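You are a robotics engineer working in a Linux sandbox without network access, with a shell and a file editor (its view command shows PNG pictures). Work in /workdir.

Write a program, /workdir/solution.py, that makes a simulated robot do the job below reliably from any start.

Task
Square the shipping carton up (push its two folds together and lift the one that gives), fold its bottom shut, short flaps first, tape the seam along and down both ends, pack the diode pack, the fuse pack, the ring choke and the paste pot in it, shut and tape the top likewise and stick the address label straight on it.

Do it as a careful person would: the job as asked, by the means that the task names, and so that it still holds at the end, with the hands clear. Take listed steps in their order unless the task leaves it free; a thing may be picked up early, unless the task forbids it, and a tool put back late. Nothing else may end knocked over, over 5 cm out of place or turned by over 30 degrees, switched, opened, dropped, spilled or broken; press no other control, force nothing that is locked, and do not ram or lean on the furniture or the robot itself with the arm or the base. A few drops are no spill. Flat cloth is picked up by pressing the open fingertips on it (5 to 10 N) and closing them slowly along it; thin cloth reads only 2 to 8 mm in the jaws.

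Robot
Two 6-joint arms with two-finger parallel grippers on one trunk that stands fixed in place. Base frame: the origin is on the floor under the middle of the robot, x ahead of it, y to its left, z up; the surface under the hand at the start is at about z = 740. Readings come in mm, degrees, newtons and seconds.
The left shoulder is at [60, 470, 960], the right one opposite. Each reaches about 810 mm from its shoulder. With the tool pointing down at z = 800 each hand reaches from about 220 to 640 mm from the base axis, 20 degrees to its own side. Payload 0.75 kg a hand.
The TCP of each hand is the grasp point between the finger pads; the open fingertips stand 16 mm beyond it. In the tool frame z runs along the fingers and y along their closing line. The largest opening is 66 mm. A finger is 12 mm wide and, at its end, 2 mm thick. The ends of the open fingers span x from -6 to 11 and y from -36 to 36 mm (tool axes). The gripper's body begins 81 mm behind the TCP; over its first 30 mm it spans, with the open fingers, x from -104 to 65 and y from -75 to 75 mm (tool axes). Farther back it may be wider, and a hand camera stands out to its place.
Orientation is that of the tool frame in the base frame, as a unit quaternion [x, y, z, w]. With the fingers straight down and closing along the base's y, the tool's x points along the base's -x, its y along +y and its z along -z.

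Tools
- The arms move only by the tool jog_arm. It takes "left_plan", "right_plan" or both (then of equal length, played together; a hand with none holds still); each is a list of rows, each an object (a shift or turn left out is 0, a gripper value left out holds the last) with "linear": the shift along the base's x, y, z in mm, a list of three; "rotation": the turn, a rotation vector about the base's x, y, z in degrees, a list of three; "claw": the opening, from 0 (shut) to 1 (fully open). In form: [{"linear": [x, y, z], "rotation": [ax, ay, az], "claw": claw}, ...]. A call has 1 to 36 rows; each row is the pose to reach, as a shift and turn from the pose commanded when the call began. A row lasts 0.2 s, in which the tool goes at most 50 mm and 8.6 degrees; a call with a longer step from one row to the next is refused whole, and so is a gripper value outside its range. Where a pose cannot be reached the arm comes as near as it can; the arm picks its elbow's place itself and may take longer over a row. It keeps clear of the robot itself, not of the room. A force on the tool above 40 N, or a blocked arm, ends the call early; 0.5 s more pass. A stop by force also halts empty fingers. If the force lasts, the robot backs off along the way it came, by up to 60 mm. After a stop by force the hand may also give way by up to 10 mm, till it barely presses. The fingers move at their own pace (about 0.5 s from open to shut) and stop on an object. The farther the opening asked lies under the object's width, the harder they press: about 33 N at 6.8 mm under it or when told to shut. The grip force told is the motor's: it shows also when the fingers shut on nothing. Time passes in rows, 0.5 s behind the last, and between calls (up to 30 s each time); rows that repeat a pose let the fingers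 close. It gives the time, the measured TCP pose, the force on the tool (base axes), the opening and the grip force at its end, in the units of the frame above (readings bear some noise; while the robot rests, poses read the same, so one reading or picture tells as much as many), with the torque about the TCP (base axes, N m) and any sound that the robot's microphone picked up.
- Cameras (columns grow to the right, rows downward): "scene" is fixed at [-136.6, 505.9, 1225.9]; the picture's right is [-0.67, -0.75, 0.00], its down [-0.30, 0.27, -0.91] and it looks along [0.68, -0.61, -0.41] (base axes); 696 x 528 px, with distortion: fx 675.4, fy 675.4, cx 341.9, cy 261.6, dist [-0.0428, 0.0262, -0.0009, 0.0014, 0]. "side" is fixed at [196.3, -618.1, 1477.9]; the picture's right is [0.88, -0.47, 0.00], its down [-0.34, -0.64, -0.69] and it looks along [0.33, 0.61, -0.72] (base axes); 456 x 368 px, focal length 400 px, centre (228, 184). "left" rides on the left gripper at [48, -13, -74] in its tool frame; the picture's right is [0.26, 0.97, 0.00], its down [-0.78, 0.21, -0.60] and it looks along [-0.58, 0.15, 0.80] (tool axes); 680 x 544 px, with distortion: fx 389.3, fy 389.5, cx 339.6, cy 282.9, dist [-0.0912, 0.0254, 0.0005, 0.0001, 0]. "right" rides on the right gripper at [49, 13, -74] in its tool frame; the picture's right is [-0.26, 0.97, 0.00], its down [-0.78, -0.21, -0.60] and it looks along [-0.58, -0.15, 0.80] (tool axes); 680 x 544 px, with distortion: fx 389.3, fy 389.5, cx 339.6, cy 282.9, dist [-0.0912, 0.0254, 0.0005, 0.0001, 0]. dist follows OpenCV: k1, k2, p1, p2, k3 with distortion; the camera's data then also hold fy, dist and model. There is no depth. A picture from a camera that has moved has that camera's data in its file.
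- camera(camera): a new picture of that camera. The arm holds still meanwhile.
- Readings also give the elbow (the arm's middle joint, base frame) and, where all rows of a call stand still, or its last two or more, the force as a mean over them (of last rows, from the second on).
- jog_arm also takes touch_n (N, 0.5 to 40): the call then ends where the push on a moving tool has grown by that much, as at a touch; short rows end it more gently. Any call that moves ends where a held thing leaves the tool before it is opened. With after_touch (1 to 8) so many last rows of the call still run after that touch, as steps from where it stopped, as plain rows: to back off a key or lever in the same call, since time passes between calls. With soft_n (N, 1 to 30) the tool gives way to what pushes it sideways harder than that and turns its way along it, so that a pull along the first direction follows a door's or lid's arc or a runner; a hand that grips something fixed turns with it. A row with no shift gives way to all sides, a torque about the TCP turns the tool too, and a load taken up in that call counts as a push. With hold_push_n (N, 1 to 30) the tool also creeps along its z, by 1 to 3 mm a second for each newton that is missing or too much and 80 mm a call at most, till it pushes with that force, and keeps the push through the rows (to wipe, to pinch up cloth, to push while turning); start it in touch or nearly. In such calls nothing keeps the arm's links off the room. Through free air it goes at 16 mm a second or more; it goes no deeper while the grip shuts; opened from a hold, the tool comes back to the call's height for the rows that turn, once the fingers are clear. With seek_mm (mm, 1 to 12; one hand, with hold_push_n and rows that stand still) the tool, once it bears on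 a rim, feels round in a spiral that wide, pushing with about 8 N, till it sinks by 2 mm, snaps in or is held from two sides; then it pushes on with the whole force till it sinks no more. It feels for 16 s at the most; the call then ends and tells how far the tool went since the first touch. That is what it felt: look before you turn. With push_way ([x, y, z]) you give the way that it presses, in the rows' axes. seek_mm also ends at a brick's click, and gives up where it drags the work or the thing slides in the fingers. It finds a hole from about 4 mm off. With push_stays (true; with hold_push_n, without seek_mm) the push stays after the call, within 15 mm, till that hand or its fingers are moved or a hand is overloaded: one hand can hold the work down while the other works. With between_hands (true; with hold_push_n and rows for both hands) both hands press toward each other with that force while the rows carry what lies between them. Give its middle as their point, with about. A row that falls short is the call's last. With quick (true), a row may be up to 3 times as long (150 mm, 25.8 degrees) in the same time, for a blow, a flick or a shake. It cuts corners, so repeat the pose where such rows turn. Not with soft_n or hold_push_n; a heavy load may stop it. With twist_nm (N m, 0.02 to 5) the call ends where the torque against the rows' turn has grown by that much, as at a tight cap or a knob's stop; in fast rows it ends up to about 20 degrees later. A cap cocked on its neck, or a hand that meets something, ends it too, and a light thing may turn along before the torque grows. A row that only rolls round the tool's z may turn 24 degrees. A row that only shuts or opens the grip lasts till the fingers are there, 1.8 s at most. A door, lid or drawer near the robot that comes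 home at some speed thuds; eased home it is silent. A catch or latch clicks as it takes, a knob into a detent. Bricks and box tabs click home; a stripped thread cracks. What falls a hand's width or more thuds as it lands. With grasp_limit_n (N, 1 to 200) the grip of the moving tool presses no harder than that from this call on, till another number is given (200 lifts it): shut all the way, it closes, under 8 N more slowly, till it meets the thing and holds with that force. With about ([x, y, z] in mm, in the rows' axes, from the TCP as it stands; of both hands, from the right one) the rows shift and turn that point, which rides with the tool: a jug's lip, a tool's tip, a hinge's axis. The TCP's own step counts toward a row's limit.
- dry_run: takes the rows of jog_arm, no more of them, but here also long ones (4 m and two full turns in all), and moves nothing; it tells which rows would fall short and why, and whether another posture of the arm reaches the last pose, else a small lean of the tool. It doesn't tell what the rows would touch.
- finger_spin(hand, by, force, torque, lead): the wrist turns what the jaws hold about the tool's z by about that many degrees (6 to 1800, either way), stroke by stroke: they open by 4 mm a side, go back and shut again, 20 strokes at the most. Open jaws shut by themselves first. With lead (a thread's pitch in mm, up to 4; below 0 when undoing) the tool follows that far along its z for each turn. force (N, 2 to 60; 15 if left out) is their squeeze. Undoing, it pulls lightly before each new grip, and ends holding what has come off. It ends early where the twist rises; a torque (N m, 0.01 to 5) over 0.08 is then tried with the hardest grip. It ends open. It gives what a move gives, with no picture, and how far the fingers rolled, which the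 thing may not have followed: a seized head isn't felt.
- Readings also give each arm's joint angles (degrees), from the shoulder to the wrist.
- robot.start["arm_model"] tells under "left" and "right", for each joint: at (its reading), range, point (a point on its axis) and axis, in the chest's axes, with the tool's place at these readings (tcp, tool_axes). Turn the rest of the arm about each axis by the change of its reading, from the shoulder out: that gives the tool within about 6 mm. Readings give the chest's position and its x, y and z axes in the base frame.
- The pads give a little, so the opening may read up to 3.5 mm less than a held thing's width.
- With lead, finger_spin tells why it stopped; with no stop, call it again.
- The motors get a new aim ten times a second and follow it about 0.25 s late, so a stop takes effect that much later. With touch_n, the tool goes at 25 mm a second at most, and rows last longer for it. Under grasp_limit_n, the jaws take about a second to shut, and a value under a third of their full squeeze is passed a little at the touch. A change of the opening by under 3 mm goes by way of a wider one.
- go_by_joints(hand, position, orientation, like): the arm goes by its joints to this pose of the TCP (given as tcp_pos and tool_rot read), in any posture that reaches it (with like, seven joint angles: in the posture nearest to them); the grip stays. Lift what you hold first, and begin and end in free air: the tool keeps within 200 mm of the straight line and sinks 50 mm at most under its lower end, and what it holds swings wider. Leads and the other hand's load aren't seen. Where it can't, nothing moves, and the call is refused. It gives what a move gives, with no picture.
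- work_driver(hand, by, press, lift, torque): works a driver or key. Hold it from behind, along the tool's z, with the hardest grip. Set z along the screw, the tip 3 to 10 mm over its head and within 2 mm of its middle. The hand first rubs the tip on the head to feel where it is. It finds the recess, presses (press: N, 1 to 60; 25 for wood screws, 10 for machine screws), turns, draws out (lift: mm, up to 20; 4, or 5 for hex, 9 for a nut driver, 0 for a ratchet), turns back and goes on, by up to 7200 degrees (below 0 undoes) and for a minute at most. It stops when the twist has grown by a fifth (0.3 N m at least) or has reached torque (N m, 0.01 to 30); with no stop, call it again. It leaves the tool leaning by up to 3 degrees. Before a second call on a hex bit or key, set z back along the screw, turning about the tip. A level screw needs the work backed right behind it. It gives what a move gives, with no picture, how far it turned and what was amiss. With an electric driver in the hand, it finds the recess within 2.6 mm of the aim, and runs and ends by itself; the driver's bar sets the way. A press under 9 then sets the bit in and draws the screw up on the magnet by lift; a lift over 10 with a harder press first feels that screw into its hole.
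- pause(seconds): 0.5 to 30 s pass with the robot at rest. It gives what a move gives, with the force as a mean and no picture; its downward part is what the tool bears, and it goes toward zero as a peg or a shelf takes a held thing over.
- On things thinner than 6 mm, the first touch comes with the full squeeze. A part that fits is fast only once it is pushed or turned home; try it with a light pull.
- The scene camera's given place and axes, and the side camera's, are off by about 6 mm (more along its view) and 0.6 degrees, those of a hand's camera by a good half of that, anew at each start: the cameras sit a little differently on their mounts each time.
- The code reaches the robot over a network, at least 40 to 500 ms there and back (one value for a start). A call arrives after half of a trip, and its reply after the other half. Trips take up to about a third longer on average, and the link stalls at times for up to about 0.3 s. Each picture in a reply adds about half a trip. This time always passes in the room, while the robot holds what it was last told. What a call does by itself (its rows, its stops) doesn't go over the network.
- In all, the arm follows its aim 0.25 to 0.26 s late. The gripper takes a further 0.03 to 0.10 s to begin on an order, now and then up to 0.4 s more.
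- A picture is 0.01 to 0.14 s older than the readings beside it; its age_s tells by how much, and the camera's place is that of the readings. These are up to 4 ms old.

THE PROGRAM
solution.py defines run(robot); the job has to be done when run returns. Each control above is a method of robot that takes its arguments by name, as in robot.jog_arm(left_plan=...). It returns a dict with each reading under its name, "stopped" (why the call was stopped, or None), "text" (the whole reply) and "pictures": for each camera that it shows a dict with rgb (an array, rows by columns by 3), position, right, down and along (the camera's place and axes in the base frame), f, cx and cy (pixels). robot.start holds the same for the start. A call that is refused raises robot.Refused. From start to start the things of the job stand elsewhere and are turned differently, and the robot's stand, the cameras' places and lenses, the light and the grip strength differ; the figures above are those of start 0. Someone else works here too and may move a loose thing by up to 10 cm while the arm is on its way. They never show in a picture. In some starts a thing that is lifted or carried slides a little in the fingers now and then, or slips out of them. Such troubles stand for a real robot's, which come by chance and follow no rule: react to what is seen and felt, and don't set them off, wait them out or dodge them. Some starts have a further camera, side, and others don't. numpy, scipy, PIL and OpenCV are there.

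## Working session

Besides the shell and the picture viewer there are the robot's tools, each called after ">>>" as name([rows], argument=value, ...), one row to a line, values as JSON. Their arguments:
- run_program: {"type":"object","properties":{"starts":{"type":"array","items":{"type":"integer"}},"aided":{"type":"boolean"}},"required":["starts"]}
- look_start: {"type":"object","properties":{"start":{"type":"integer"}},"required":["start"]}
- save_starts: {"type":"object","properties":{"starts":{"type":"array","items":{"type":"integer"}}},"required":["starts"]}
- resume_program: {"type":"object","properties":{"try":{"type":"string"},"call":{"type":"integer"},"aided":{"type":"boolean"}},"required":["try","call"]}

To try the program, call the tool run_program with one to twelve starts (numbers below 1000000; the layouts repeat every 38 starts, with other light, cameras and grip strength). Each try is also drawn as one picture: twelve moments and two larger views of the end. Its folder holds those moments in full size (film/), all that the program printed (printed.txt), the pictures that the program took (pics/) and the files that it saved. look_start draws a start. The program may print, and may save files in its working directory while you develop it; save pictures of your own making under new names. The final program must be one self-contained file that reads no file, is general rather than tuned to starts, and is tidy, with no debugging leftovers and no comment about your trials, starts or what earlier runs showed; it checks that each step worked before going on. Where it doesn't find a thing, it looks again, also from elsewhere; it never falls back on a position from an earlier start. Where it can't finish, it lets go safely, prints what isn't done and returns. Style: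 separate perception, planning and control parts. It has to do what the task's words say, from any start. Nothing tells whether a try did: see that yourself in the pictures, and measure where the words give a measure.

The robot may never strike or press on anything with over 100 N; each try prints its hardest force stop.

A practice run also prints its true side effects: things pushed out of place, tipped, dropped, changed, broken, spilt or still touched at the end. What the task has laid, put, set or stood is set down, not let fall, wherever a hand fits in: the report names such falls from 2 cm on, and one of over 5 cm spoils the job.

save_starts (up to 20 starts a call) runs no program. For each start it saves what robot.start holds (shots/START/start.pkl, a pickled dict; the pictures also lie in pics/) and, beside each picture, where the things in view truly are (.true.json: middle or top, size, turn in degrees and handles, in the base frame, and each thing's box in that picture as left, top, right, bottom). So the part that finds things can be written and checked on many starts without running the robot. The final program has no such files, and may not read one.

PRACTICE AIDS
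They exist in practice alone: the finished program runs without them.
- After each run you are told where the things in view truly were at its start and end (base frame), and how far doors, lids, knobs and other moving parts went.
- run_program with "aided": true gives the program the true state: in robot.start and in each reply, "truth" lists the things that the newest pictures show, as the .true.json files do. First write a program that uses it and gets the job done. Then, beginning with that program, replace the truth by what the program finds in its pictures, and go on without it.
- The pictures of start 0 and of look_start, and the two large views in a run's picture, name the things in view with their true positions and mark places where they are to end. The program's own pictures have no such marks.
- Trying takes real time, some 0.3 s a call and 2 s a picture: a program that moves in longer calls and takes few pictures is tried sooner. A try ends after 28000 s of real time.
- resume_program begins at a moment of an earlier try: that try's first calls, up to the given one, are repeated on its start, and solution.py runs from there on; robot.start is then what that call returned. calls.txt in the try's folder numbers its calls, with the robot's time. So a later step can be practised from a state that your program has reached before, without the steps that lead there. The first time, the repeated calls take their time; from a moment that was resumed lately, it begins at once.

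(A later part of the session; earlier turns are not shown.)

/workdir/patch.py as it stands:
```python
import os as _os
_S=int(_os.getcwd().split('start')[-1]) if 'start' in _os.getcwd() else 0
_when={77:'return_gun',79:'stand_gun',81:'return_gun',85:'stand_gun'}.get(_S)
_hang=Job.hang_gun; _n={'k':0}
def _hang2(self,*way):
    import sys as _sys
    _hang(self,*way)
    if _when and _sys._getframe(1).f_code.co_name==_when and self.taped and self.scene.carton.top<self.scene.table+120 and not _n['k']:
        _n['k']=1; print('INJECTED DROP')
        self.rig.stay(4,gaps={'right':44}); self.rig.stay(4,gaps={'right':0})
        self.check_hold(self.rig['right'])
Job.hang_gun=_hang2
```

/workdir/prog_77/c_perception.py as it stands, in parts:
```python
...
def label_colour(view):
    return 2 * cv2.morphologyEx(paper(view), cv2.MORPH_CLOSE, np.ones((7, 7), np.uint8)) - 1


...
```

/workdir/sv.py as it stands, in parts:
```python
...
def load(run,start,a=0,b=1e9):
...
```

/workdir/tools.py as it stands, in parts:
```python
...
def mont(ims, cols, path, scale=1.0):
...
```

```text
truly, at the start (base frame, mm): shipping carton middle [467.0, -67.0, 742.0], turned -88.0 degrees; diode pack middle [575.0, 209.0, 759.0], turned 100.0 degrees; shipping carton inside top [427.0, -68.0, 813.0], turned -88.0 degrees; fuse pack middle [558.0, 305.0, 760.0], turned 100.0 degrees; ring choke middle [650.0, 219.0, 756.0], turned 100.0 degrees; paste pot middle [634.0, 313.0, 760.0], turned 100.0 degrees; address label middle [343.0, 219.0, 815.0], turned -92.0 degrees; shipping carton left bottom flap middle [389.0, -39.0, 748.0], turned to 0.0 degrees (shut 90.0, open 0.0); label feeder middle [369.0, 219.0, 777.0], turned -92.0 degrees; shipping carton front bottom flap middle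 [386.0, -70.0, 742.0], turned to 0.0 degrees (shut 90.0, open 0.0); shipping carton left wall middle [466.0, -36.0, 748.0], turned to 2.0 degrees (shut 90.0, open 0.0); shipping carton back bottom flap middle [391.0, -209.0, 751.0], turned to 0.0 degrees (shut 90.0, open 0.0); shipping carton back wall middle [472.0, -206.0, 751.0], turned to 178.0 degrees (shut 90.0, open 0.0); shipping carton right bottom flap middle [396.0, -239.0, 744.0], turned to -0.0 degrees (shut 90.0, open 0.0); shipping carton left top flap middle [543.0, -34.0, 748.0], turned to 0.0 degrees (shut 90.0, open 0.0); shipping carton front top flap middle [548.0, -64.0, 742.0], turned to 0.0 degrees (shut 90.0, open 0.0)
truly, at the end (base frame, mm): shipping carton middle [405.0, -198.0, 787.0], turned 155.0 degrees; diode pack middle [466.0, -118.0, 760.0], turned 67.0 degrees; shipping carton inside top [436.0, -133.0, 748.0], turned 155.0 degrees; fuse pack middle [413.0, -86.0, 762.0], turned 72.0 degrees; ring choke middle [431.0, -181.0, 757.0], turned -100.0 degrees; paste pot middle [380.0, -156.0, 762.0], turned -79.0 degrees; address label middle [442.0, -110.0, 835.0], turned -114.0 degrees; label feeder middle [369.0, 218.0, 777.0], turned -92.0 degrees; shipping carton front top flap middle [420.0, -166.0, 833.0], turned to 90.1 degrees (shut 90.0, open 0.0); shipping carton left top flap middle [492.0, -161.0, 829.0], turned to 89.8 degrees (shut 90.0, open 0.0); shipping carton right top flap middle [373.0, -102.0, 829.0], turned to 89.8 degrees (shut 90.0, open 0.0); shipping carton back top flap middle [445.0, -98.0, 833.0], turned to 90.2 degrees (shut 90.0, open 0.0); shipping carton front bottom flap middle [420.0, -166.0, 742.0], turned to 90.0 degrees (shut 90.0, open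 0.0); shipping carton left wall middle [525.0, -175.0, 787.0], turned to 87.3 degrees (shut 90.0, open 0.0); shipping carton right wall middle [341.0, -88.0, 787.0], turned to 87.3 degrees (shut 90.0, open 0.0); shipping carton left bottom flap middle [492.0, -161.0, 745.0], turned to 89.7 degrees (shut 90.0, open 0.0)
truly, parts that move: shipping carton left bottom flap turns from 90 (shut) to 0 (open) degrees: 0 at the start, 0 to 125.9 on the way, 89.7 at the end; shipping carton front bottom flap turns from 90 (shut) to 0 (open) degrees: 0 at the start, -0.5 to 90.4 on the way, 90 at the end; shipping carton left wall turns from 90 (shut) to 0 (open) degrees: 2 at the start, 2 to 135 on the way, 87.3 at the end; shipping carton back bottom flap turns from 90 (shut) to 0 (open) degrees: 0 at the start, -0.7 to 90.5 on the way, 90 at the end; shipping carton back wall turns from 90 (shut) to 0 (open) degrees: 178 at the start, 45 to 178 on the way, 92.7 at the end; shipping carton right bottom flap turns from 90 (shut) to 0 (open) degrees: -0 at the start, -0 to 125.8 on the way, 89.7 at the end; shipping carton left top flap turns from 90 (shut) to 0 (open) degrees: 0 at the start, -0.1 to 131.8 on the way, 89.8 at the end; shipping carton front top flap turns from 90 (shut) to 0 (open) degrees: 0 at the start, -0.5 to 90.4 on the way, 90.1 at the end

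start 84: the program ran to its end; ended at 1879 s after 796 calls; force stops 0; side effects: none; picture: runs/077_start84/film.png
truly, at the start (base frame, mm): shipping carton middle [478.0, -13.0, 742.0], turned -83.0 degrees; diode pack middle [597.0, 343.0, 759.0], turned -81.0 degrees; shipping carton inside top [438.0, -18.0, 813.0], turned -83.0 degrees; fuse pack middle [612.0, 248.0, 760.0], turned -81.0 degrees; ring choke middle [522.0, 334.0, 756.0], turned -81.0 degrees; paste pot middle [536.0, 241.0, 760.0], turned -81.0 degrees; address label middle [356.0, 237.0, 815.0], turned -88.0 degrees; label feeder middle [382.0, 238.0, 777.0], turned -88.0 degrees; shipping carton left bottom flap middle [397.0, 7.0, 748.0], turned to 0.0 degrees (shut 90.0, open 0.0); shipping carton front bottom flap middle [397.0, -23.0, 742.0], turned to 0.0 degrees (shut 90.0, open 0.0); shipping carton back bottom flap middle [415.0, -162.0, 751.0], turned to 0.0 degrees (shut 90.0, open 0.0); shipping carton left wall middle [474.0, 17.0, 748.0], turned to 2.0 degrees (shut 90.0, open 0.0); goods tray middle [566.0, 296.0, 746.0], turned -81.0 degrees; shipping carton right bottom flap middle [423.0, -191.0, 744.0], turned to -0.0 degrees (shut 90.0, open 0.0); shipping carton back wall middle [496.0, -151.0, 751.0], turned to 178.0 degrees (shut 90.0, open 0.0); shipping carton right wall middle [500.0, -181.0, 744.0], turned to 2.0 degrees (shut 90.0, open 0.0)
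truly, at the end (base frame, mm): shipping carton middle [404.0, -200.0, 787.0], turned 157.0 degrees; diode pack middle [462.0, -117.0, 760.0], turned 63.0 degrees; shipping carton inside top [432.0, -134.0, 748.0], turned 157.0 degrees; fuse pack middle [406.0, -89.0, 762.0], turned 61.0 degrees; ring choke middle [430.0, -181.0, 757.0], turned -136.0 degrees; paste pot middle [377.0, -159.0, 762.0], turned -158.0 degrees; address label middle [438.0, -113.0, 835.0], turned -112.0 degrees; label feeder middle [382.0, 238.0, 777.0], turned -88.0 degrees; shipping carton front top flap middle [418.0, -167.0, 833.0], turned to 90.1 degrees (shut 90.0, open 0.0); red tape gun middle [468.0, -364.0, 769.0], turned -6.0 degrees; shipping carton left top flap middle [489.0, -160.0, 829.0], turned to 89.7 degrees (shut 90.0, open 0.0); shipping carton right top flap middle [369.0, -105.0, 829.0], turned to 89.7 degrees (shut 90.0, open 0.0); shipping carton back top flap middle [440.0, -98.0, 833.0], turned to 90.1 degrees (shut 90.0, open 0.0); shipping carton front bottom flap middle [418.0, -167.0, 742.0], turned to 90.0 degrees (shut 90.0, open 0.0); shipping carton right wall middle [335.0, -93.0, 787.0], turned to 87.3 degrees (shut 90.0, open 0.0); shipping carton left wall middle [523.0, -172.0, 787.0], turned to 87.3 degrees (shut 90.0, open 0.0)
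truly, parts that move: shipping carton left bottom flap turns from 90 (shut) to 0 (open) degrees: 0 at the start, 0 to 118.2 on the way, 89.7 at the end; shipping carton front bottom flap turns from 90 (shut) to 0 (open) degrees: 0 at the start, -3.3 to 90.4 on the way, 90 at the end; shipping carton back bottom flap turns from 90 (shut) to 0 (open) degrees: 0 at the start, -3.9 to 90.5 on the way, 90 at the end; shipping carton left wall turns from 90 (shut) to 0 (open) degrees: 2 at the start, 2 to 135 on the way, 87.3 at the end; shipping carton right bottom flap turns from 90 (shut) to 0 (open) degrees: -0 at the start, -0.3 to 125.6 on the way, 89.7 at the end; shipping carton back wall turns from 90 (shut) to 0 (open) degrees: 178 at the start, 45 to 178 on the way, 92.7 at the end; shipping carton right wall turns from 90 (shut) to 0 (open) degrees: 2 at the start, 2 to 135 on the way, 87.3 at the end; shipping carton left top flap turns from 90 (shut) to 0 (open) degrees: 0 at the start, 0 to 126.4 on the way, 89.7 at the end

start 85: the program ran to its end; ended at 1838 s after 800 calls; force stops 0; side effects: none; picture: runs/077_start85/film.png
truly, at the start (base frame, mm): shipping carton middle [477.0, -53.0, 742.0], turned -90.0 degrees; diode pack middle [532.0, 250.0, 759.0], turned -2.0 degrees; shipping carton inside top [437.0, -53.0, 813.0], turned -90.0 degrees; fuse pack middle [629.0, 245.0, 760.0], turned -2.0 degrees; ring choke middle [526.0, 174.0, 756.0], turned -2.0 degrees; paste pot middle [620.0, 170.0, 760.0], turned -2.0 degrees; address label middle [352.0, 260.0, 815.0], turned -92.0 degrees; shipping carton left bottom flap middle [399.0, -23.0, 748.0], turned to 0.0 degrees (shut 90.0, open 0.0); shipping carton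 front bottom flap middle [395.0, -53.0, 742.0], turned to 0.0 degrees (shut 90.0, open 0.0); shipping carton left wall middle [477.0, -23.0, 748.0], turned to 2.0 degrees (shut 90.0, open 0.0); shipping carton back bottom flap middle [396.0, -193.0, 751.0], turned to 0.0 degrees (shut 90.0, open 0.0); label feeder middle [378.0, 259.0, 777.0], turned -92.0 degrees; shipping carton right bottom flap middle [400.0, -223.0, 744.0], turned to -0.0 degrees (shut 90.0, open 0.0); shipping carton back wall middle [477.0, -193.0, 751.0], turned to 178.0 degrees (shut 90.0, open 0.0); shipping carton left top flap middle [554.0, -23.0, 748.0], turned to 0.0 degrees (shut 90.0, open 0.0); shipping carton right wall middle [478.0, -223.0, 744.0], turned to 2.0 degrees (shut 90.0, open 0.0)
truly, at the end (base frame, mm): shipping carton middle [429.0, -255.0, 787.0], turned 172.0 degrees; diode pack middle [470.0, -160.0, 761.0], turned 84.0 degrees; shipping carton inside top [438.0, -184.0, 748.0], turned 172.0 degrees; fuse pack middle [412.0, -145.0, 761.0], turned 85.0 degrees; ring choke middle [452.0, -233.0, 757.0], turned -21.0 degrees; paste pot middle [393.0, -222.0, 762.0], turned -102.0 degrees; address label middle [352.0, 260.0, 815.0], turned -92.0 degrees; shipping carton front top flap middle [433.0, -220.0, 833.0], turned to 90.3 degrees (shut 90.0, open 0.0); label feeder middle [378.0, 259.0, 777.0], turned -92.0 degrees; shipping carton right top flap middle [369.0, -173.0, 829.0], turned to 90.0 degrees (shut 90.0, open 0.0); red tape gun middle [338.0, -500.0, 767.0], turned -179.0 degrees; shipping carton right wall middle [334.0, -170.0, 787.0], turned to 87.2 degrees (shut 90.0, open 0.0); shipping carton left top flap middle [500.0, -194.0, 829.0],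 turned to 90.0 degrees (shut 90.0, open 0.0); shipping carton back top flap middle [436.0, -147.0, 833.0], turned to 90.3 degrees (shut 90.0, open 0.0); shipping carton front bottom flap middle [433.0, -220.0, 742.0], turned to 90.0 degrees (shut 90.0, open 0.0); shipping carton left wall middle [536.0, -197.0, 787.0], turned to 87.2 degrees (shut 90.0, open 0.0)
truly, parts that move: shipping carton left bottom flap turns from 90 (shut) to 0 (open) degrees: 0 at the start, -0.5 to 125.4 on the way, 89.7 at the end; shipping carton front bottom flap turns from 90 (shut) to 0 (open) degrees: 0 at the start, -0.4 to 90.4 on the way, 90 at the end; shipping carton left wall turns from 90 (shut) to 0 (open) degrees: 2 at the start, 2 to 135 on the way, 87.2 at the end; shipping carton back bottom flap turns from 90 (shut) to 0 (open) degrees: 0 at the start, -0.5 to 90.5 on the way, 90 at the end; shipping carton right bottom flap turns from 90 (shut) to 0 (open) degrees: -0 at the start, -0 to 125.9 on the way, 89.7 at the end; shipping carton back wall turns from 90 (shut) to 0 (open) degrees: 178 at the start, 45 to 178 on the way, 92.8 at the end; shipping carton left top flap turns from 90 (shut) to 0 (open) degrees: 0 at the start, 0 to 131.5 on the way, 90 at the end; shipping carton right wall turns from 90 (shut) to 0 (open) degrees: 2 at the start, 2 to 135 on the way, 87.2 at the end

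start 86: the program ran to its end; ended at 1970 s after 834 calls; force stops 0; side effects: none; picture: runs/077_start86/film.png
truly, at the start (base frame, mm): shipping carton middle [518.0, -53.0, 742.0], turned -160.0 degrees; diode pack middle [608.0, 257.0, 759.0], turned -90.0 degrees; shipping carton inside top [505.0, -16.0, 813.0], turned -160.0 degrees; fuse pack middle [608.0, 160.0, 760.0], turned -90.0 degrees; ring choke middle [532.0, 260.0, 756.0], turned -90.0 degrees; paste pot middle [532.0, 165.0, 760.0], turned -90.0 degrees; address label middle [361.0, 234.0, 815.0], turned -76.0 degrees; shipping carton back bottom flap middle [359.0, -25.0, 751.0], turned to 0.0 degrees (shut 90.0, open 0.0); shipping carton back wall middle [387.0, -101.0, 751.0], turned to 178.0 degrees (shut 90.0, open 0.0); shipping carton right bottom flap middle [332.0, -39.0, 744.0], turned to -0.0 degrees (shut 90.0, open 0.0); shipping carton right wall middle [358.0, -111.0, 744.0], turned to 2.0 degrees (shut 90.0, open 0.0); shipping carton back top flap middle [415.0, -177.0, 751.0], turned to 0.0 degrees (shut 90.0, open 0.0); shipping carton right top flap middle [385.0, -184.0, 744.0], turned to -0.0 degrees (shut 90.0, open 0.0); label feeder middle [386.0, 240.0, 777.0], turned -76.0 degrees; shipping carton front bottom flap middle [490.0, 24.0, 742.0], turned to 0.0 degrees (shut 90.0, open 0.0); shipping carton left bottom flap middle [520.0, 30.0, 748.0], turned to 0.0 degrees (shut 90.0, open 0.0)
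truly, at the end (base frame, mm): shipping carton middle [396.0, -156.0, 787.0], turned 176.0 degrees; diode pack middle [422.0, -58.0, 760.0], turned -91.0 degrees; shipping carton inside top [401.0, -84.0, 748.0], turned 176.0 degrees; fuse pack middle [362.0, -46.0, 762.0], turned -100.0 degrees; ring choke middle [414.0, -129.0, 757.0], turned -177.0 degrees; paste pot middle [358.0, -127.0, 762.0], turned 100.0 degrees; address label middle [398.0, -62.0, 835.0], turned -91.0 degrees; label feeder middle [387.0, 239.0, 777.0], turned -76.0 degrees; shipping carton front top flap middle [398.0, -120.0, 833.0], turned to 90.1 degrees (shut 90.0, open 0.0); red tape gun middle [533.0, -471.0, 769.0], turned 25.0 degrees; shipping carton right top flap middle [332.0, -79.0, 829.0], turned to 89.9 degrees (shut 90.0, open 0.0); shipping carton left top flap middle [464.0, -90.0, 829.0], turned to 89.9 degrees (shut 90.0, open 0.0); shipping carton right wall middle [296.0, -78.0, 787.0], turned to 87.5 degrees (shut 90.0, open 0.0); shipping carton front bottom flap middle [398.0, -120.0, 742.0], turned to 90.0 degrees (shut 90.0, open 0.0); shipping carton back top flap middle [397.0, -48.0, 833.0], turned to 90.2 degrees (shut 90.0, open 0.0); goods tray middle [570.0, 215.0, 746.0], turned -90.0 degrees
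truly, parts that move: shipping carton back bottom flap turns from 90 (shut) to 0 (open) degrees: 0 at the start, -1.5 to 90.5 on the way, 90 at the end; shipping carton back wall turns from 90 (shut) to 0 (open) degrees: 178 at the start, 45 to 178 on the way, 92.5 at the end; shipping carton right bottom flap turns from 90 (shut) to 0 (open) degrees: -0 at the start, -0 to 125.8 on the way, 89.7 at the end; shipping carton right wall turns from 90 (shut) to 0 (open) degrees: 2 at the start, 2 to 135 on the way, 87.5 at the end; shipping carton back top flap turns from 90 (shut) to 0 (open) degrees: 0 at the start, -1.8 to 90.5 on the way, 90.2 at the end; shipping carton right top flap turns from 90 (shut) to 0 (open) degrees: -0 at the start, -0.1 to 118.5 on the way, 89.9 at the end; shipping carton front bottom flap turns from 90 (shut) to 0 (open) degrees: 0 at the start, -1.5 to 90.4 on the way, 90 at the end; shipping carton left bottom flap turns from 90 (shut) to 0 (open) degrees: 0 at the start, 0 to 118.2 on the way, 89.7 at the end

start 87: the program ran to its end; ended at 527 s after 238 calls; force stops 8, the hardest at 48 N; side effects: none; picture: runs/077_start87/film.png
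truly, at the start (base frame, mm): shipping carton middle [450.0, -51.0, 742.0], turned -82.0 degrees; diode pack middle [609.0, 203.0, 759.0], turned 98.0 degrees; shipping carton inside top [411.0, -57.0, 813.0], turned -82.0 degrees; fuse pack middle [596.0, 299.0, 760.0], turned 98.0 degrees; ring choke middle [685.0, 210.0, 756.0], turned 98.0 degrees; paste pot middle [672.0, 304.0, 760.0], turned 98.0 degrees; address label middle [430.0, 141.0, 815.0], turned -96.0 degrees; label feeder middle [456.0, 138.0, 777.0], turned -96.0 degrees; shipping carton left bottom flap middle [369.0, -32.0, 748.0], turned to 0.0 degrees (shut 90.0, open 0.0); shipping carton front bottom flap middle [369.0, -62.0, 742.0], turned to 0.0 degrees (shut 90.0, open 0.0); shipping carton left wall middle [446.0, -21.0, 748.0], turned to 2.0 degrees (shut 90.0, open 0.0); shipping carton back bottom flap middle [388.0, -201.0, 751.0], turned to 0.0 degrees (shut 90.0, open 0.0); shipping carton right bottom flap middle [396.0, -230.0, 744.0], turned to -0.0 degrees (shut 90.0, open 0.0); shipping carton back wall middle [469.0, -190.0, 751.0], turned to 178.0 degrees (shut 90.0, open 0.0); shipping carton left top flap middle [523.0, -11.0, 748.0], turned to 0.0 degrees (shut 90.0, open 0.0); shipping carton front top flap middle [531.0, -40.0, 742.0], turned to 0.0 degrees (shut 90.0, open 0.0)
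truly, at the end (base frame, mm): shipping carton middle [454.0, -59.0, 742.0], turned -98.0 degrees; diode pack middle [609.0, 203.0, 759.0], turned 98.0 degrees; shipping carton inside top [415.0, -54.0, 813.0], turned -98.0 degrees; fuse pack middle [596.0, 299.0, 760.0], turned 98.0 degrees; ring choke middle [685.0, 210.0, 756.0], turned 98.0 degrees; paste pot middle [672.0, 304.0, 760.0], turned 98.0 degrees; address label middle [419.0, 148.0, 815.0], turned -97.0 degrees; shipping carton right bottom flap middle [354.0, -217.0, 744.0], turned to -0.0 degrees (shut 90.0, open 0.0); red tape gun middle [497.0, -439.0, 769.0], turned 15.0 degrees; shipping carton right wall middle [430.0, -228.0, 744.0], turned to 2.0 degrees (shut 90.0, open 0.0); shipping carton back bottom flap middle [354.0, -187.0, 751.0], turned to 0.0 degrees (shut 90.0, open 0.0); shipping carton back wall middle [435.0, -198.0, 751.0], turned to 178.0 degrees (shut 90.0, open 0.0); label feeder middle [444.0, 145.0, 777.0], turned -97.0 degrees; shipping carton right top flap middle [507.0, -239.0, 744.0], turned to -0.1 degrees (shut 90.0, open 0.0); shipping carton back top flap middle [515.0, -209.0, 750.0], turned to 0.5 degrees (shut 90.0, open 0.0); shipping carton front bottom flap middle [373.0, -48.0, 742.0], turned to 0.0 degrees (shut 90.0, open 0.0)
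truly, parts that move: shipping carton left bottom flap turns from 90 (shut) to 0 (open) degrees: 0 at the start, 0 to 0.4 on the way, 0.4 at the end; shipping carton front bottom flap turns from 90 (shut) to 0 (open) degrees: 0 at the start, 0 to 0 on the way, 0 at the end; shipping carton left wall turns from 90 (shut) to 0 (open) degrees: 2 at the start, 2 to 2 on the way, 2 at the end; shipping carton back bottom flap turns from 90 (shut) to 0 (open) degrees: 0 at the start, 0 to 0 on the way, 0 at the end; shipping carton right bottom flap turns from 90 (shut) to 0 (open) degrees: -0 at the start, -0 to -0 on the way, -0 at the end; shipping carton back wall turns from 90 (shut) to 0 (open) degrees: 178 at the start, 178 to 178 on the way, 178 at the end; shipping carton left top flap turns from 90 (shut) to 0 (open) degrees: 0 at the start, 0 to 0 on the way, 0 at the end; shipping carton front top flap turns from 90 (shut) to 0 (open) degrees: 0 at the start, 0 to 0.1 on the way, 0.1 at the end

start 113: the program ran to its end; ended at 1919 s after 906 calls; force stops 0; side effects: none; picture: runs/077_start113/film.png
truly, at the start (base frame, mm): shipping carton middle [405.0, -115.0, 742.0], turned -90.0 degrees; diode pack middle [558.0, 207.0, 759.0], turned -90.0 degrees; shipping carton inside top [365.0, -115.0, 813.0], turned -90.0 degrees; fuse pack middle [558.0, 110.0, 760.0], turned -90.0 degrees; ring choke middle [482.0, 210.0, 756.0], turned -90.0 degrees; paste pot middle [482.0, 115.0, 760.0], turned -90.0 degrees; address label middle [314.0, 150.0, 815.0], turned -90.0 degrees; label feeder middle [340.0, 150.0, 777.0], turned -90.0 degrees; shipping carton left bottom flap middle [328.0, -85.0, 748.0], turned to 0.0 degrees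 (shut 90.0, open 0.0); shipping carton front bottom flap middle [324.0, -115.0, 742.0], turned to 0.0 degrees (shut 90.0, open 0.0); shipping carton left wall middle [405.0, -85.0, 748.0], turned to 2.0 degrees (shut 90.0, open 0.0); shipping carton back bottom flap middle [324.0, -255.0, 751.0], turned to 0.0 degrees (shut 90.0, open 0.0); shipping carton left top flap middle [482.0, -85.0, 748.0], turned to 0.0 degrees (shut 90.0, open 0.0); shipping carton back wall middle [405.0, -255.0, 751.0], turned to 178.0 degrees (shut 90.0, open 0.0); shipping carton front top flap middle [486.0, -115.0, 742.0], turned to 0.0 degrees (shut 90.0, open 0.0); shipping carton right bottom flap middle [327.0, -285.0, 744.0], turned to -0.0 degrees (shut 90.0, open 0.0)
truly, at the end (base frame, mm): shipping carton middle [409.0, -203.0, 787.0], turned 152.0 degrees; diode pack middle [482.0, -129.0, 761.0], turned -118.0 degrees; shipping carton inside top [442.0, -139.0, 748.0], turned 152.0 degrees; fuse pack middle [422.0, -90.0, 762.0], turned -126.0 degrees; ring choke middle [435.0, -186.0, 757.0], turned -123.0 degrees; paste pot middle [387.0, -159.0, 762.0], turned 119.0 degrees; address label middle [454.0, -120.0, 835.0], turned -116.0 degrees; shipping carton front top flap middle [425.0, -171.0, 833.0], turned to 90.1 degrees (shut 90.0, open 0.0); red tape gun middle [442.0, -482.0, 769.0], turned 1.0 degrees; label feeder middle [346.0, 150.0, 777.0], turned -80.0 degrees; shipping carton left top flap middle [497.0, -170.0, 829.0], turned to 89.9 degrees (shut 90.0, open 0.0); shipping carton right top flap middle [381.0, -106.0, 829.0], turned to 89.9 degrees (shut 90.0, open 0.0); shipping carton back top flap middle [453.0, -104.0, 833.0], turned to 90.2 degrees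 (shut 90.0, open 0.0); shipping carton front bottom flap middle [425.0, -171.0, 742.0], turned to 90.0 degrees (shut 90.0, open 0.0); shipping carton left wall middle [529.0, -185.0, 787.0], turned to 87.2 degrees (shut 90.0, open 0.0); shipping carton right wall middle [349.0, -90.0, 787.0], turned to 87.2 degrees (shut 90.0, open 0.0)
truly, parts that move: shipping carton left bottom flap turns from 90 (shut) to 0 (open) degrees: 0 at the start, 0 to 124.7 on the way, 89.7 at the end; shipping carton front bottom flap turns from 90 (shut) to 0 (open) degrees: 0 at the start, -1.5 to 90.4 on the way, 90 at the end; shipping carton left wall turns from 90 (shut) to 0 (open) degrees: 2 at the start, 2 to 135 on the way, 87.2 at the end; shipping carton back bottom flap turns from 90 (shut) to 0 (open) degrees: 0 at the start, -2.6 to 90.5 on the way, 90 at the end; shipping carton left top flap turns from 90 (shut) to 0 (open) degrees: 0 at the start, 0 to 126.3 on the way, 89.9 at the end; shipping carton back wall turns from 90 (shut) to 0 (open) degrees: 178 at the start, 45 to 178 on the way, 92.8 at the end; shipping carton front top flap turns from 90 (shut) to 0 (open) degrees: 0 at the start, -0.7 to 90.4 on the way, 90.1 at the end; shipping carton right bottom flap turns from 90 (shut) to 0 (open) degrees: -0 at the start, -0 to 126.2 on the way, 89.7 at the end
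```

```bash
cd /workdir; mv patch.py tmp/patch_drop.py; for s in 76 77 78 79 80 81 83 84 85 86 87 113; do echo "#### $s"; grep -E "TROUBLE|FAILED|INJECT|Error|Not done" runs/077_start$s/out.txt | cut -c1-170 | sed 's/; the commanded pose is now the measured one//' | awk '!(s[substr($0,1,40)]++>1)'; done; python tmp/tp.py 77 | cut -d'|' -f1,7- | cut -c1-150
```

```text
#### 76
#### 77
TROUBLE the fuse pack slipped from the fingers @ 450 pack>fetch_good>take>check_hold>_t
TROUBLE stopped in row 1 (left hand): the held thing left the tool @ 451 recover>withdraw>stay>_t
INJECTED DROP
TROUBLE the gun slipped from the fingers @ 756 tape>return_gun>check_hold>_t
TROUBLE the gun did not roll onto its roller @ 774 tape>return_gun>fetch_gun>right_gun>_t
#### 78
#### 79
TROUBLE stopped in row 14 (left hand): the held thing left the tool @ 457 pack>fetch_good>set_aside>travel>_t
INJECTED DROP
TROUBLE the gun slipped from the fingers @ 734 tape>return_gun>fetch_gun>stand_gun>check_hold>_t
#### 80
#### 81
TROUBLE the label was not found @ 46 survey>find_feeder>find>_t
TROUBLE the label was not found @ 58 survey>find_feeder>find>_t
TROUBLE the label was not found @ 70 survey>find_feeder>find>_t
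TROUBLE the label was not found @ 82 survey>find_feeder>find>_t
TROUBLE the label was not found @ 94 survey>find_feeder>find>_t
TROUBLE the label was not found @ 106 survey>find_feeder>find>_t
TROUBLE the label was not found @ 118 survey>find_feeder>find>_t
TROUBLE the label was not found @ 130 survey>find_feeder>find>_t
130 FAILED ("Trouble(Trouble('the label was not found'))", ['attempt'])
#### 83
TROUBLE stopped in row 8 (right hand): the held thing left the tool @ 394 pack>put_in>travel>_t
TROUBLE the fuse pack is not where it was seen @ 421 pack>fetch_good>take>confirm>_t
#### 84
#### 85
INJECTED DROP
TROUBLE the gun slipped from the fingers @ 662 tape>return_gun>fetch_gun>stand_gun>check_hold>_t
TROUBLE the gun was not found @ 679 tape>return_gun>fetch_gun>find_gun>find>_t
TROUBLE the gun was not found @ 696 tape>return_gun>fetch_gun>find_gun>find>_t
TROUBLE the gun was not found @ 713 tape>return_gun>fetch_gun>find_gun>find>_t
TROUBLE the gun was not found @ 730 tape>return_gun>fetch_gun>find_gun>find>_t
TROUBLE the gun was not found @ 747 tape>return_gun>fetch_gun>find_gun>find>_t
TROUBLE the gun was not found @ 764 tape>return_gun>fetch_gun>find_gun>find>_t
TROUBLE the gun was not found @ 781 tape>return_gun>fetch_gun>find_gun>find>_t
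781 FAILED ("Trouble(Trouble('the gun was not found'))", ['attempt'])
#### 86
TROUBLE the fuse pack is not where it was seen @ 445 pack>fetch_good>take>confirm>_t
#### 87
TROUBLE stopped in row 2 (left hand): the force on the tool passed its limit at 40 N (the readings are from after the stop) @ 
TROUBLE stopped in row 2 (left hand): the force on the tool passed its limit at 40 N (the readings are from after the stop) @ 
210 FAILED ("Trouble(Stopped('stopped in row 2 (left hand): the force on the tool passed its limit at 40 N (the readings are from after the stop); the commanded pose is n
#### 113
TROUBLE the carton fell flat again @ 114 open_carton>_t
TROUBLE the carton fell flat again @ 169 open_carton>_t
TROUBLE the carton is not where it was seen @ 246 fold_short_flaps>bring>_w>draw>approach>confirm_carton>_t
TROUBLE the fingers missed the flap @ 258 fold_short_flaps>bring>_w>draw>_t
77 76 251 bot 33 |N 36 |NP(dx286) 69r 91 |N 91r 91 84r 67S 14
77 76 667 top 33 |N 35 |NP(dx241) 80 107r 128 |N 123r 117 121r 69SrS 15
77 77 273 bot 32 |N 35 |NP(dx280) 58 78r 105 |N 87r 77 83r 46S 8
77 77 701 top 32 |N 27 |NP(dx246) 64 110r |N 97r 99 102r 64SrS 15
77 78 282 bot 23 |N 36 |NP(dx281) 67 90 93r 103 |N 95r 88 94r 40S 11
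77 78 675 top 23 |N 37 |NP(dx248) 79 106r 115r |N 96 89 88 31Sr 20 |NP(dx247) 85 111Sr |N 113r 23 |- .S
77 79 280 bot 33 |N 32 |NP(dx265) 76 95r 114 |N 104r 93 90r 53S 15
77 79 698 top 33 |N 37 |NP(dx248) 71r 99 122 |N 126r 117 110r 56SrS 10
77 80 274 bot 33 |N 39 |NP(dx276) 61r 92 99 |N 91r 83 79r 61S 8
77 80 670 top 33 |N 35 |NP(dx246) 84 109r |N 107r 104 105r 60SrS 13
77 83 229 bot 27 |N 35 |NP(dx282) 67 81r 99 |N 93r 83 93r 49S 9
77 83 639 top 27 |N 43 |NP(dx246) 80 105r 117 |N 98r 102 111rSr 20 |- .S
77 84 269 bot 26 |N 31 |NP(dx264) 57 78r 109 |N 109r 89 87r 47S 15
77 84 643 top 26 |N 30 |NP(dx244) 68 104r 105 115 |N 108r 110 107r 45SrS 9
77 85 241 bot 26 |- .r |N 40 |NP(dx298) 69r 93r |N 86 84 79r 54S 13
77 85 627 top 26 |N 37 |NP(dx248) 84r 111 |N 106r 89 89 60rSrS 11
77 86 260 bot 33 |N 37 |NP(dx283) 60 72r 92 |N 85 78r 75 48rS 15
77 86 700 top 33 |N 32 |NP(dx256) 81r 113 |N 113r 111 114r 79SrS 16
77 113 368 bot 33 |N 34 |NP(dx272) 75r 105 |N 94r 91 93r 63S 7
77 113 758 top 33 |N 33 |NP(dx243) 87r 110 |N 120r 121 121r 69SrS 22
```

```bash
cd /workdir
./t.sh 77 87 50 112 "settle|look" | cut -c1-190 | tail -32; sed -n '/def open_carton/,/def overbend/p' prog/f_job.py; grep -n -A6 "^def label_colour" prog/c_perception.py; sed -n '/def find_feeder/,/def survey/p' prog/f_job.py; cat > tmp/v1.py <<'E'
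from sv import *
from c_perception import *
V=load(77,81,30,47)
ims=[]
for v in V[-5:-2]:
    ims.append(tag(v.rgb.copy(),str(v.n)))
for v in V[-5:-2]:
    ims.append(np.dstack([((label_colour(v)+1)*127).clip(0,255).astype(np.uint8)]*3))
ims+=[v.rgb for v in load(77,85,668,680)[-5:-2]]
mont(ims,3,'tmp/a.png',.5)
E
./py tmp/v1.py
```

```text
73 bring>drag |l [362 15 748] e[0 3 0] F[0 0 17] g0.0/26 |r [478 -198 753] e[3 1 3] F[-6 -4 14] g0.0/24 lw=2 c[450 -51 742]y-82t0 
74 bring>drag>stay |l [362 15 748] e[0 3 0] F[-4 1 16] g0.0/26 |r [478 -198 753] e[3 1 3] F[2 1 15] g0.0/24 lw=2 c[450 -51 742]y-82t0 
75 bring>drag |l [383 28 748] e[11 8 0] F[1 -7 6] g0.0/26 |r [463 -200 753] e[2 2 3] F[10 5 5] g0.0/25 lw=2 c[460 -52 742]y-91t0 
76 bring>drag>stay |l [383 28 748] e[11 8 0] F[-1 -2 7] g0.0/26 |r [463 -200 753] e[1 2 3] F[10 6 5] g0.0/24 lw=2 c[460 -52 742]y-92t0 
77 bring>drag |l [395 33 748] e[11 7 0] F[-8 7 10] g0.0/25 |r [449 -202 753] e[0 1 3] F[10 6 4] g0.0/24 lw=2 c[463 -57 742]y-98t0 
78 bring>drag>stay |l [395 33 748] e[11 7 0] F[-8 7 10] g0.0/26 |r [449 -202 753] e[0 1 3] F[7 3 3] g0.0/25 lw=2 c[463 -57 742]y-98t0 
79 bring>drag |l [406 37 748] e[9 6 0] F[-8 6 10] g0.0/26 |r [436 -203 753] e[0 2 3] F[9 7 4] g0.0/25 lw=2 c[465 -60 742]y-103t0 
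80 bring>drag |l [409 41 757] e[4 4 -3] F[0 0 -6] g0.0/26 |r [434 -204 762] e[-3 -2 -3] F[4 3 -6] g0.0/25 lw=2 c[464 -60 742]y-105t0 
81 bring>drag>leave |l [403 48 802] e[4 2 -2] F[9 -10 -5] g0.0/26 |r [425 -205 808] e[1 -1 0] F[7 8 -5] g0.0/24 lw=2 c[464 -60 742]y-105t0 
82 bring>see>see_carton>look>travel |l [351 33 1002] e[3 2 -1] F[1 -2 -7] g66.1/0 lw=2 c[464 -60 742]y-105t0 
84 bring>see>see_carton>look>travel |r [312 -250 998] e[-1 0 -1] F[6 6 1] g66.0/0 lw=2 c[464 -60 742]y-105t0 
86 bring>drag>approach>travel |l [399 43 805] e[0 1 1] F[1 -2 3] g0.0/26 lw=2 c[464 -60 742]y-105t0 
87 bring>drag>approach>travel |r [498 -230 806] e[2 1 1] F[-8 -4 3] g0.0/25 lw=2 c[464 -60 742]y-105t0 
90 bring>drag>approach |l [407 34 761] e[1 2 0] F[-7 9 3] g0.0/26 |r [507 -225 761] e[0 0 0] F[-7 -4 3] g0.0/25 lw=2 
91 bring>drag>approach>settle |l [407 32 761] e[1 -1 1] F[-4 8 3] g0.0/26 lw=2 
92 bring>drag |l [405 32 748] e[0 -1 0] F[-6 7 12] g0.0/26 |r [509 -224 752] e[3 0 3] F[-2 0 14] g0.0/25 lw=2 
93 bring>drag>stay |l [405 32 749] e[-1 -1 0] F[-5 11 11] g0.0/26 |r [509 -224 752] e[3 0 3] F[-6 -3 13] g0.0/25 lw=2 
94 bring>drag |l [396 27 749] e[-7 -5 0] F[10 -8 2] g0.0/26 |r [513 -223 752] e[3 0 3] F[-8 -5 11] g0.0/25 lw=2 
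95 bring>drag>stay |l [395 27 749] e[-7 -5 0] F[9 -8 2] g0.0/26 |r [513 -223 753] e[3 0 3] F[-7 -5 11] g0.0/25 lw=2 
96 bring>drag |l [391 26 749] e[-9 -6 0] F[10 -10 2] g0.0/25 |r [515 -221 753] e[3 -1 3] F[-10 -6 12] g0.0/25 lw=2 
97 bring>drag>stay |l [391 26 749] e[-9 -6 0] F[5 -3 2] g0.0/26 |r [515 -221 752] e[3 0 3] F[-7 -4 13] g0.0/24 lw=2 
98 bring>drag |l [388 25 749] e[-8 -6 0] F[9 -8 3] g0.0/26 |r [517 -220 752] e[2 -1 3] F[-10 -6 13] g0.0/25 lw=2 
99 bring>drag |l [384 25 756] e[-4 0 -5] F[4 -6 -6] g0.0/26 |r [515 -221 762] e[-2 -1 -2] F[9 6 -7] g0.0/25 lw=2 
100 bring>drag>leave |l [379 32 803] e[-2 -2 -2] F[8 -10 -6] g0.0/26 |r [505 -227 805] e[-1 -1 -3] F[10 6 -5] g0.0/25 lw=2 
101 bring>see>see_carton>look>travel |l [347 29 1003] e[0 -2 -2] F[2 -3 -5] g66.0/0 lw=2 
103 bring>see>see_carton>look>travel |r [314 -250 1000] e[1 0 1] F[7 4 0] g65.9/0 lw=2 c[454 -59 742]y-98t0 
105 approach>travel |l [476 67 778] e[2 -2 4] F[3 -2 4] g0.1/26 lw=2 c[454 -59 742]y-98t0 
106 approach>travel |r [422 -325 773] e[-2 -1 -1] F[0 0 4] g0.0/26 lw=2 c[454 -59 742]y-98t0 
109 approach |l [474 61 754] e[1 5 8] F[-18 17 16] g0.1/26 |r [426 -313 746] e[1 1 1] F[-6 -2 4] g0.0/26 lw=2 c[454 -59 742]y-98t0 
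110 approach>settle |l [476 60 754] e[0 0 0] F[8 -5 2] g0.1/0 |r [423 -314 744] e[0 0 0] F[-3 -1 -1] g0.0/26 lw=2 c[454 -59 742]y-98t0 
111 withdraw>stay |r [423 -314 744] e[0 0 0] F[-2 -1 -1] g0.0/26 lw=2 c[454 -59 742]y-98t0 
112 withdraw |r [423 -328 787] e[2 1 0] F[8 2 -6] g0.0/26 lw=2 c[454 -59 742]y-98t0 
    def open_carton(self):
        rig, scene = self.rig, self.scene
        if scene.carton.skew > 12:
            return
        scene.carton = replace(scene.carton, skew=FLAT)
        carton = self.bring(squaring_scores, grid((400, 450, 500), (-90, -150, -210, -270), (-90, -70, -110)))
        plan, along = plan_opening(scene, carton), carton.footing()[:3, 0]
        self.approach({hand: shifted(tool, Z * (scene.table + 6 - lowest(tool))) for hand, tool in plan.poses(FLAT, 12).items()},
                      dict.fromkeys(HANDS, 0), 30)
        rig.feel_down(*HANDS)
        level = {hand: lowest(rig[hand].tool) - scene.table for hand in HANDS}
        level['right'] += (0, 0.6, -0.6, 0, 1.2, -1.2, 0, 0.6)[self.tries]

        def poses(skew, out):
            return {hand: shifted(tool, Z * (level[hand] - (hand == 'left'))) for hand, tool in plan.poses(skew, out).items()}

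        def pushes(force):
            return {'left': force * (0.75 * along - 0.2 * Z), 'right': -force * along}

        def span():
            return np.linalg.norm(apply(rig['left'].tool, FINGERTIP) - apply(rig['right'].tool, FINGERTIP))

        force = (17, 17, 16, 18)[self.tries % 4]
        rig.move(step=4, hold=1, **poses(FLAT, 9))
        rig.settle('right', within=0.8)
        rig.move(step=4, hold=1, **poses(FLAT, 0))
        rig.stay(8, pushes=pushes(force))
        flat_span = span()
        for skew in (10, 25):
            rig.move(step=5, hold=1, **poses(skew, 0))
        if span() > flat_span - 3.5:
            rig.move(step=8, **poses(FLAT, 0))
            rig.move(step=4, pushes=pushes(0), **poses(FLAT, 12))
            raise Trouble('the fold did not give')
        for skew, share in ((35, 0.85), (45, 0.68), (55, 0.45), (60, 0.35)):
            rig.move(step=8, pushes=pushes(share * force), **poses(skew, 0))
        rig.move(step=12, pushes=pushes(0), **{hand: [poses(45, 2)[hand], poses(20, 20)[hand]] for hand in HANDS})
        scene.table += (level['left'] + level['right']) / 2
        scene.carton = replace(carton, skew=21).on(scene.table)
        self.leave(*HANDS, back=30)
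        self.eyes.see_carton()
        if scene.carton.skew <= 12:
            raise Trouble('the carton fell flat again')

    def overbend(self):
188:def label_colour(view):
189-    return 2 * cv2.morphologyEx(paper(view), cv2.MORPH_CLOSE, np.ones((7, 7), np.uint8)) - 1
190-
191-
192-def dark_colour(view):
193-    return view.like(GREY_TINT, 0.11) * (1 - view.above(-0.3)) - view.like((0, 0), 0.09)
194-
    def find_feeder(self, reach=120):
        """Finds the feeder by its label, or by its own outline once that is gone; returns the views."""
        scene = self.scene
        if scene.label is None:
            scene.feeder, views = self.eyes.find('feeder', scene.feeder, ('left',), 40, 20, distance=380)
        else:
            scene.label, views = self.eyes.find('label', scene.label, ('left',), reach, 50, 3, 300)
            scene.feeder = scene.label @ pose(None, (30, 0, -FEEDER_SIZE[2]))
        return views

    def survey(self):
```

View /workdir/tmp/a.png

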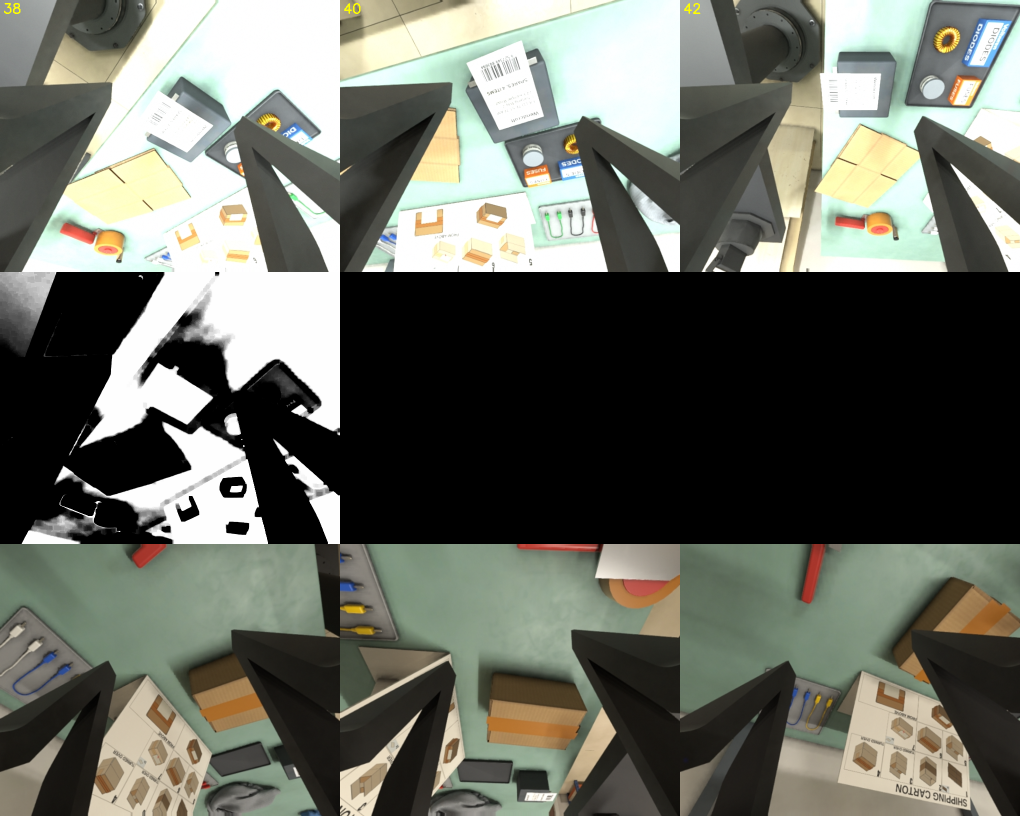

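```bash
cd /workdir && sed -n '/^class View/,/^def /p' prog/c_perception.py | sed -n '1,200p' | grep -v "^$" | head -75; sed -n '/^def board_colour/,/^def disc/p' prog/c_perception.py | grep -v "^$"; grep -n "_TINT =\|_TINT, " prog/c_perception.py | head -3; grep -n "balance" prog/*.py | cut -c1-170
```

```text
class View:
    """A hand camera's picture, freed of distortion, with the pixels that the arms may hide."""
    def __init__(self, hand, picture, readings, frame, arms):
        self.hand, self.readings, self.frame = hand, readings, frame
        lens = np.array([[picture['f'], 0, picture['cx']], [0, picture.get('fy', picture['f']), picture['cy']], [0, 0, 1]])
        ideal = np.array([[FOCAL, 0, CENTRE[0]], [0, FOCAL, CENTRE[1]], [0, 0, 1]])
        maps = cv2.initUndistortRectifyMap(lens, np.array(picture.get('dist', np.zeros(5)), float), None, ideal, PICTURE, cv2.CV_32FC1)
        self.rgb = cv2.remap(picture['rgb'], *maps, cv2.INTER_LINEAR, borderMode=cv2.BORDER_REPLICATE)
        inside = cv2.remap(np.ones(picture['rgb'].shape[:2], np.uint8), *maps, cv2.INTER_NEAREST)
        dark = cv2.dilate((cv2.blur(self.rgb, (3, 3)).max(-1) < 75).astype(np.uint8), np.ones((5, 5), np.uint8))
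        self.seen = inside > (dark & self.covered(arms))
        red, green, blue = cv2.split(np.log(cv2.GaussianBlur(self.rgb, (0, 0), 0.7).astype(np.float32) + 4))
        self.tints, self.light = np.dstack([red - green, blue - green]), green
    def covered(self, balls):
        """The mask of the pixels in front of which the balls lie."""
        mask = np.zeros(PICTURE[::-1], np.uint8)
        for centre, radius in zip(apply(inverse(self.frame), balls[:, :3]), balls[:, 3]):
            if centre[2] > radius + 25 and np.abs(centre[:2]).max() < 2 * centre[2]:
                pixel = CENTRE + FOCAL * centre[:2] / centre[2]
                cv2.circle(mask, tuple(pixel.astype(int)), int(FOCAL * (radius + 6) * np.linalg.norm(centre) / centre[2] ** 2), 1, -1)
        return mask
    def balance(self, table_tint):
        """From here on colours and brightness are told against the bench mat's."""
        self.tints -= table_tint
        mat = self.seen & (self.like((0, 0), 0.08) > 0.5)
        self.light -= np.percentile(self.light[mat], 60) if mat.sum() > 2000 else 5.0
        return self
    def like(self, tint, radius):
        """For each pixel, from 0 to 1, whether it has that tint."""
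        distance = np.hypot(self.tints[..., 0] - tint[0], self.tints[..., 1] - tint[1])
        return np.clip(0.5 + 2 * (1 - distance / radius), 0, 1)
    def above(self, light):
        return np.clip(0.5 + (self.light - light) / 0.2, 0, 1)
    def project(self, points):
        local = (np.asarray(points, float) - self.frame[:3, 3]) @ self.frame[:3, :3]
        return CENTRE + FOCAL * local[..., :2] / np.maximum(local[..., 2:], 20)
    def rays(self, pixels):
        flat = (np.asarray(pixels, float) - CENTRE) / FOCAL
        rays = np.concatenate([flat, np.ones(flat.shape[:-1] + (1,))], -1) @ self.frame[:3, :3].T
        return rays / np.linalg.norm(rays, axis=-1, keepdims=True)
def find_tracks(views):
def board_colour(view):
    unsure = np.maximum(view.like(TAPE_TINT, 0.35), view.like(RED_TINT, 0.5))
    return np.minimum(2 * view.like(BOARD_TINT, 0.23) - 1 + unsure, 1) * view.above(-1.6)
def other_than_board(view):
    return 0.5 - view.like(BOARD_TINT, 0.25)
def red_colour(view):
    return 2 * view.like(RED_TINT, 0.6) * view.above(-2.2) - 1
def paper(view):
    return view.like((0.2, 0.05), 0.13) * view.above(0.12)
def label_colour(view):
    return 2 * cv2.morphologyEx(paper(view), cv2.MORPH_CLOSE, np.ones((7, 7), np.uint8)) - 1
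def dark_colour(view):
    return view.like(GREY_TINT, 0.11) * (1 - view.above(-0.3)) - view.like((0, 0), 0.09)
def bench_colour(view):
    unsure = np.maximum.reduce([view.like(BOARD_TINT, 0.15), view.like(TAPE_TINT, 0.35), view.like(RED_TINT, 0.6)])
    return 2 * view.like((0, 0), 0.1) * view.above(-1) - 1 + unsure
def tape_colour(view):
    return 2 * view.like(TAPE_TINT, 0.3) - 1
def filled(votes):
    """The patches that have the votes, with their holes filled and with the pixel that blur takes from their edge."""
    mask = cv2.morphologyEx((votes > 0.5).astype(np.uint8), cv2.MORPH_CLOSE, np.ones((7, 7), np.uint8))
    outlines, _ = cv2.findContours(mask, cv2.RETR_EXTERNAL, cv2.CHAIN_APPROX_SIMPLE)
    return 2 * cv2.dilate(cv2.drawContours(mask, outlines, -1, 1, -1), np.ones((3, 3), np.uint8)).astype(np.float32) - 1
def pack_colour(lit, shaded):
    def colour(view):
        own = np.maximum(view.like(lit, 0.62), view.like(shaded, 0.2) * (1 - view.above(-0.8))) * view.above(-2.2)
        close = cv2.dilate(cv2.erode(own, np.ones((3, 3), np.uint8)), np.ones((45, 45), np.uint8))
        return filled(np.maximum(own, view.like((0.2, 0.05), 0.16) * view.above(0) * close))
    return colour
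def choke_colour(view):
    return filled(view.like((0.55, -1.25), 0.8) * view.above(-2.6) * (1 - view.like(FUSE_TINT, 0.3)))
def pot_colour(view):
    """Grey, and lighter than what lies round it unless it stands alone on the mat."""
    mat, radius = view.like((0, 0), 0.07), FOCAL * 33 / max(view.frame[2, 3] - 750, 100)
    wide = (cv2.distanceTransform((cv2.blur(mat, (5, 5)) < 0.5).astype(np.uint8), cv2.DIST_L2, 5) > radius) & view.seen
    alone = (cv2.distanceTransform((~wide).astype(np.uint8), cv2.DIST_L2, 5) > 1.4 * radius).astype(np.float32)
    grey = view.like(GREY_TINT, 0.1 + 0.03 * alone) * (1 - mat) * view.seen
    around = cv2.blur(grey * np.clip(view.light + 1, -0.5, 0.5), (int(4 * radius),) * 2) - 1 - 0.7 * alone
    return 2 * cv2.morphologyEx(grey * view.above(around + 0.23), cv2.MORPH_CLOSE, np.ones((9, 9), np.uint8)) - 1
def disc(centre, radius, heights):
167:BOARD_TINT, TAPE_TINT, RED_TINT, GREY_TINT = (0.39, -0.27), (0.62, -0.74), (1.2, -0.03), (0.16, 0.1)
168:DIODE_TINT, FUSE_TINT = (-0.6, 0.75), (1.15, -0.85)
172:    unsure = np.maximum(view.like(TAPE_TINT, 0.35), view.like(RED_TINT, 0.5))
prog/c_perception.py:35:    def balance(self, table_tint):
prog/e_control.py:249:        return view if self[hand].tint is None else view.balance(self[hand].tint)
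```

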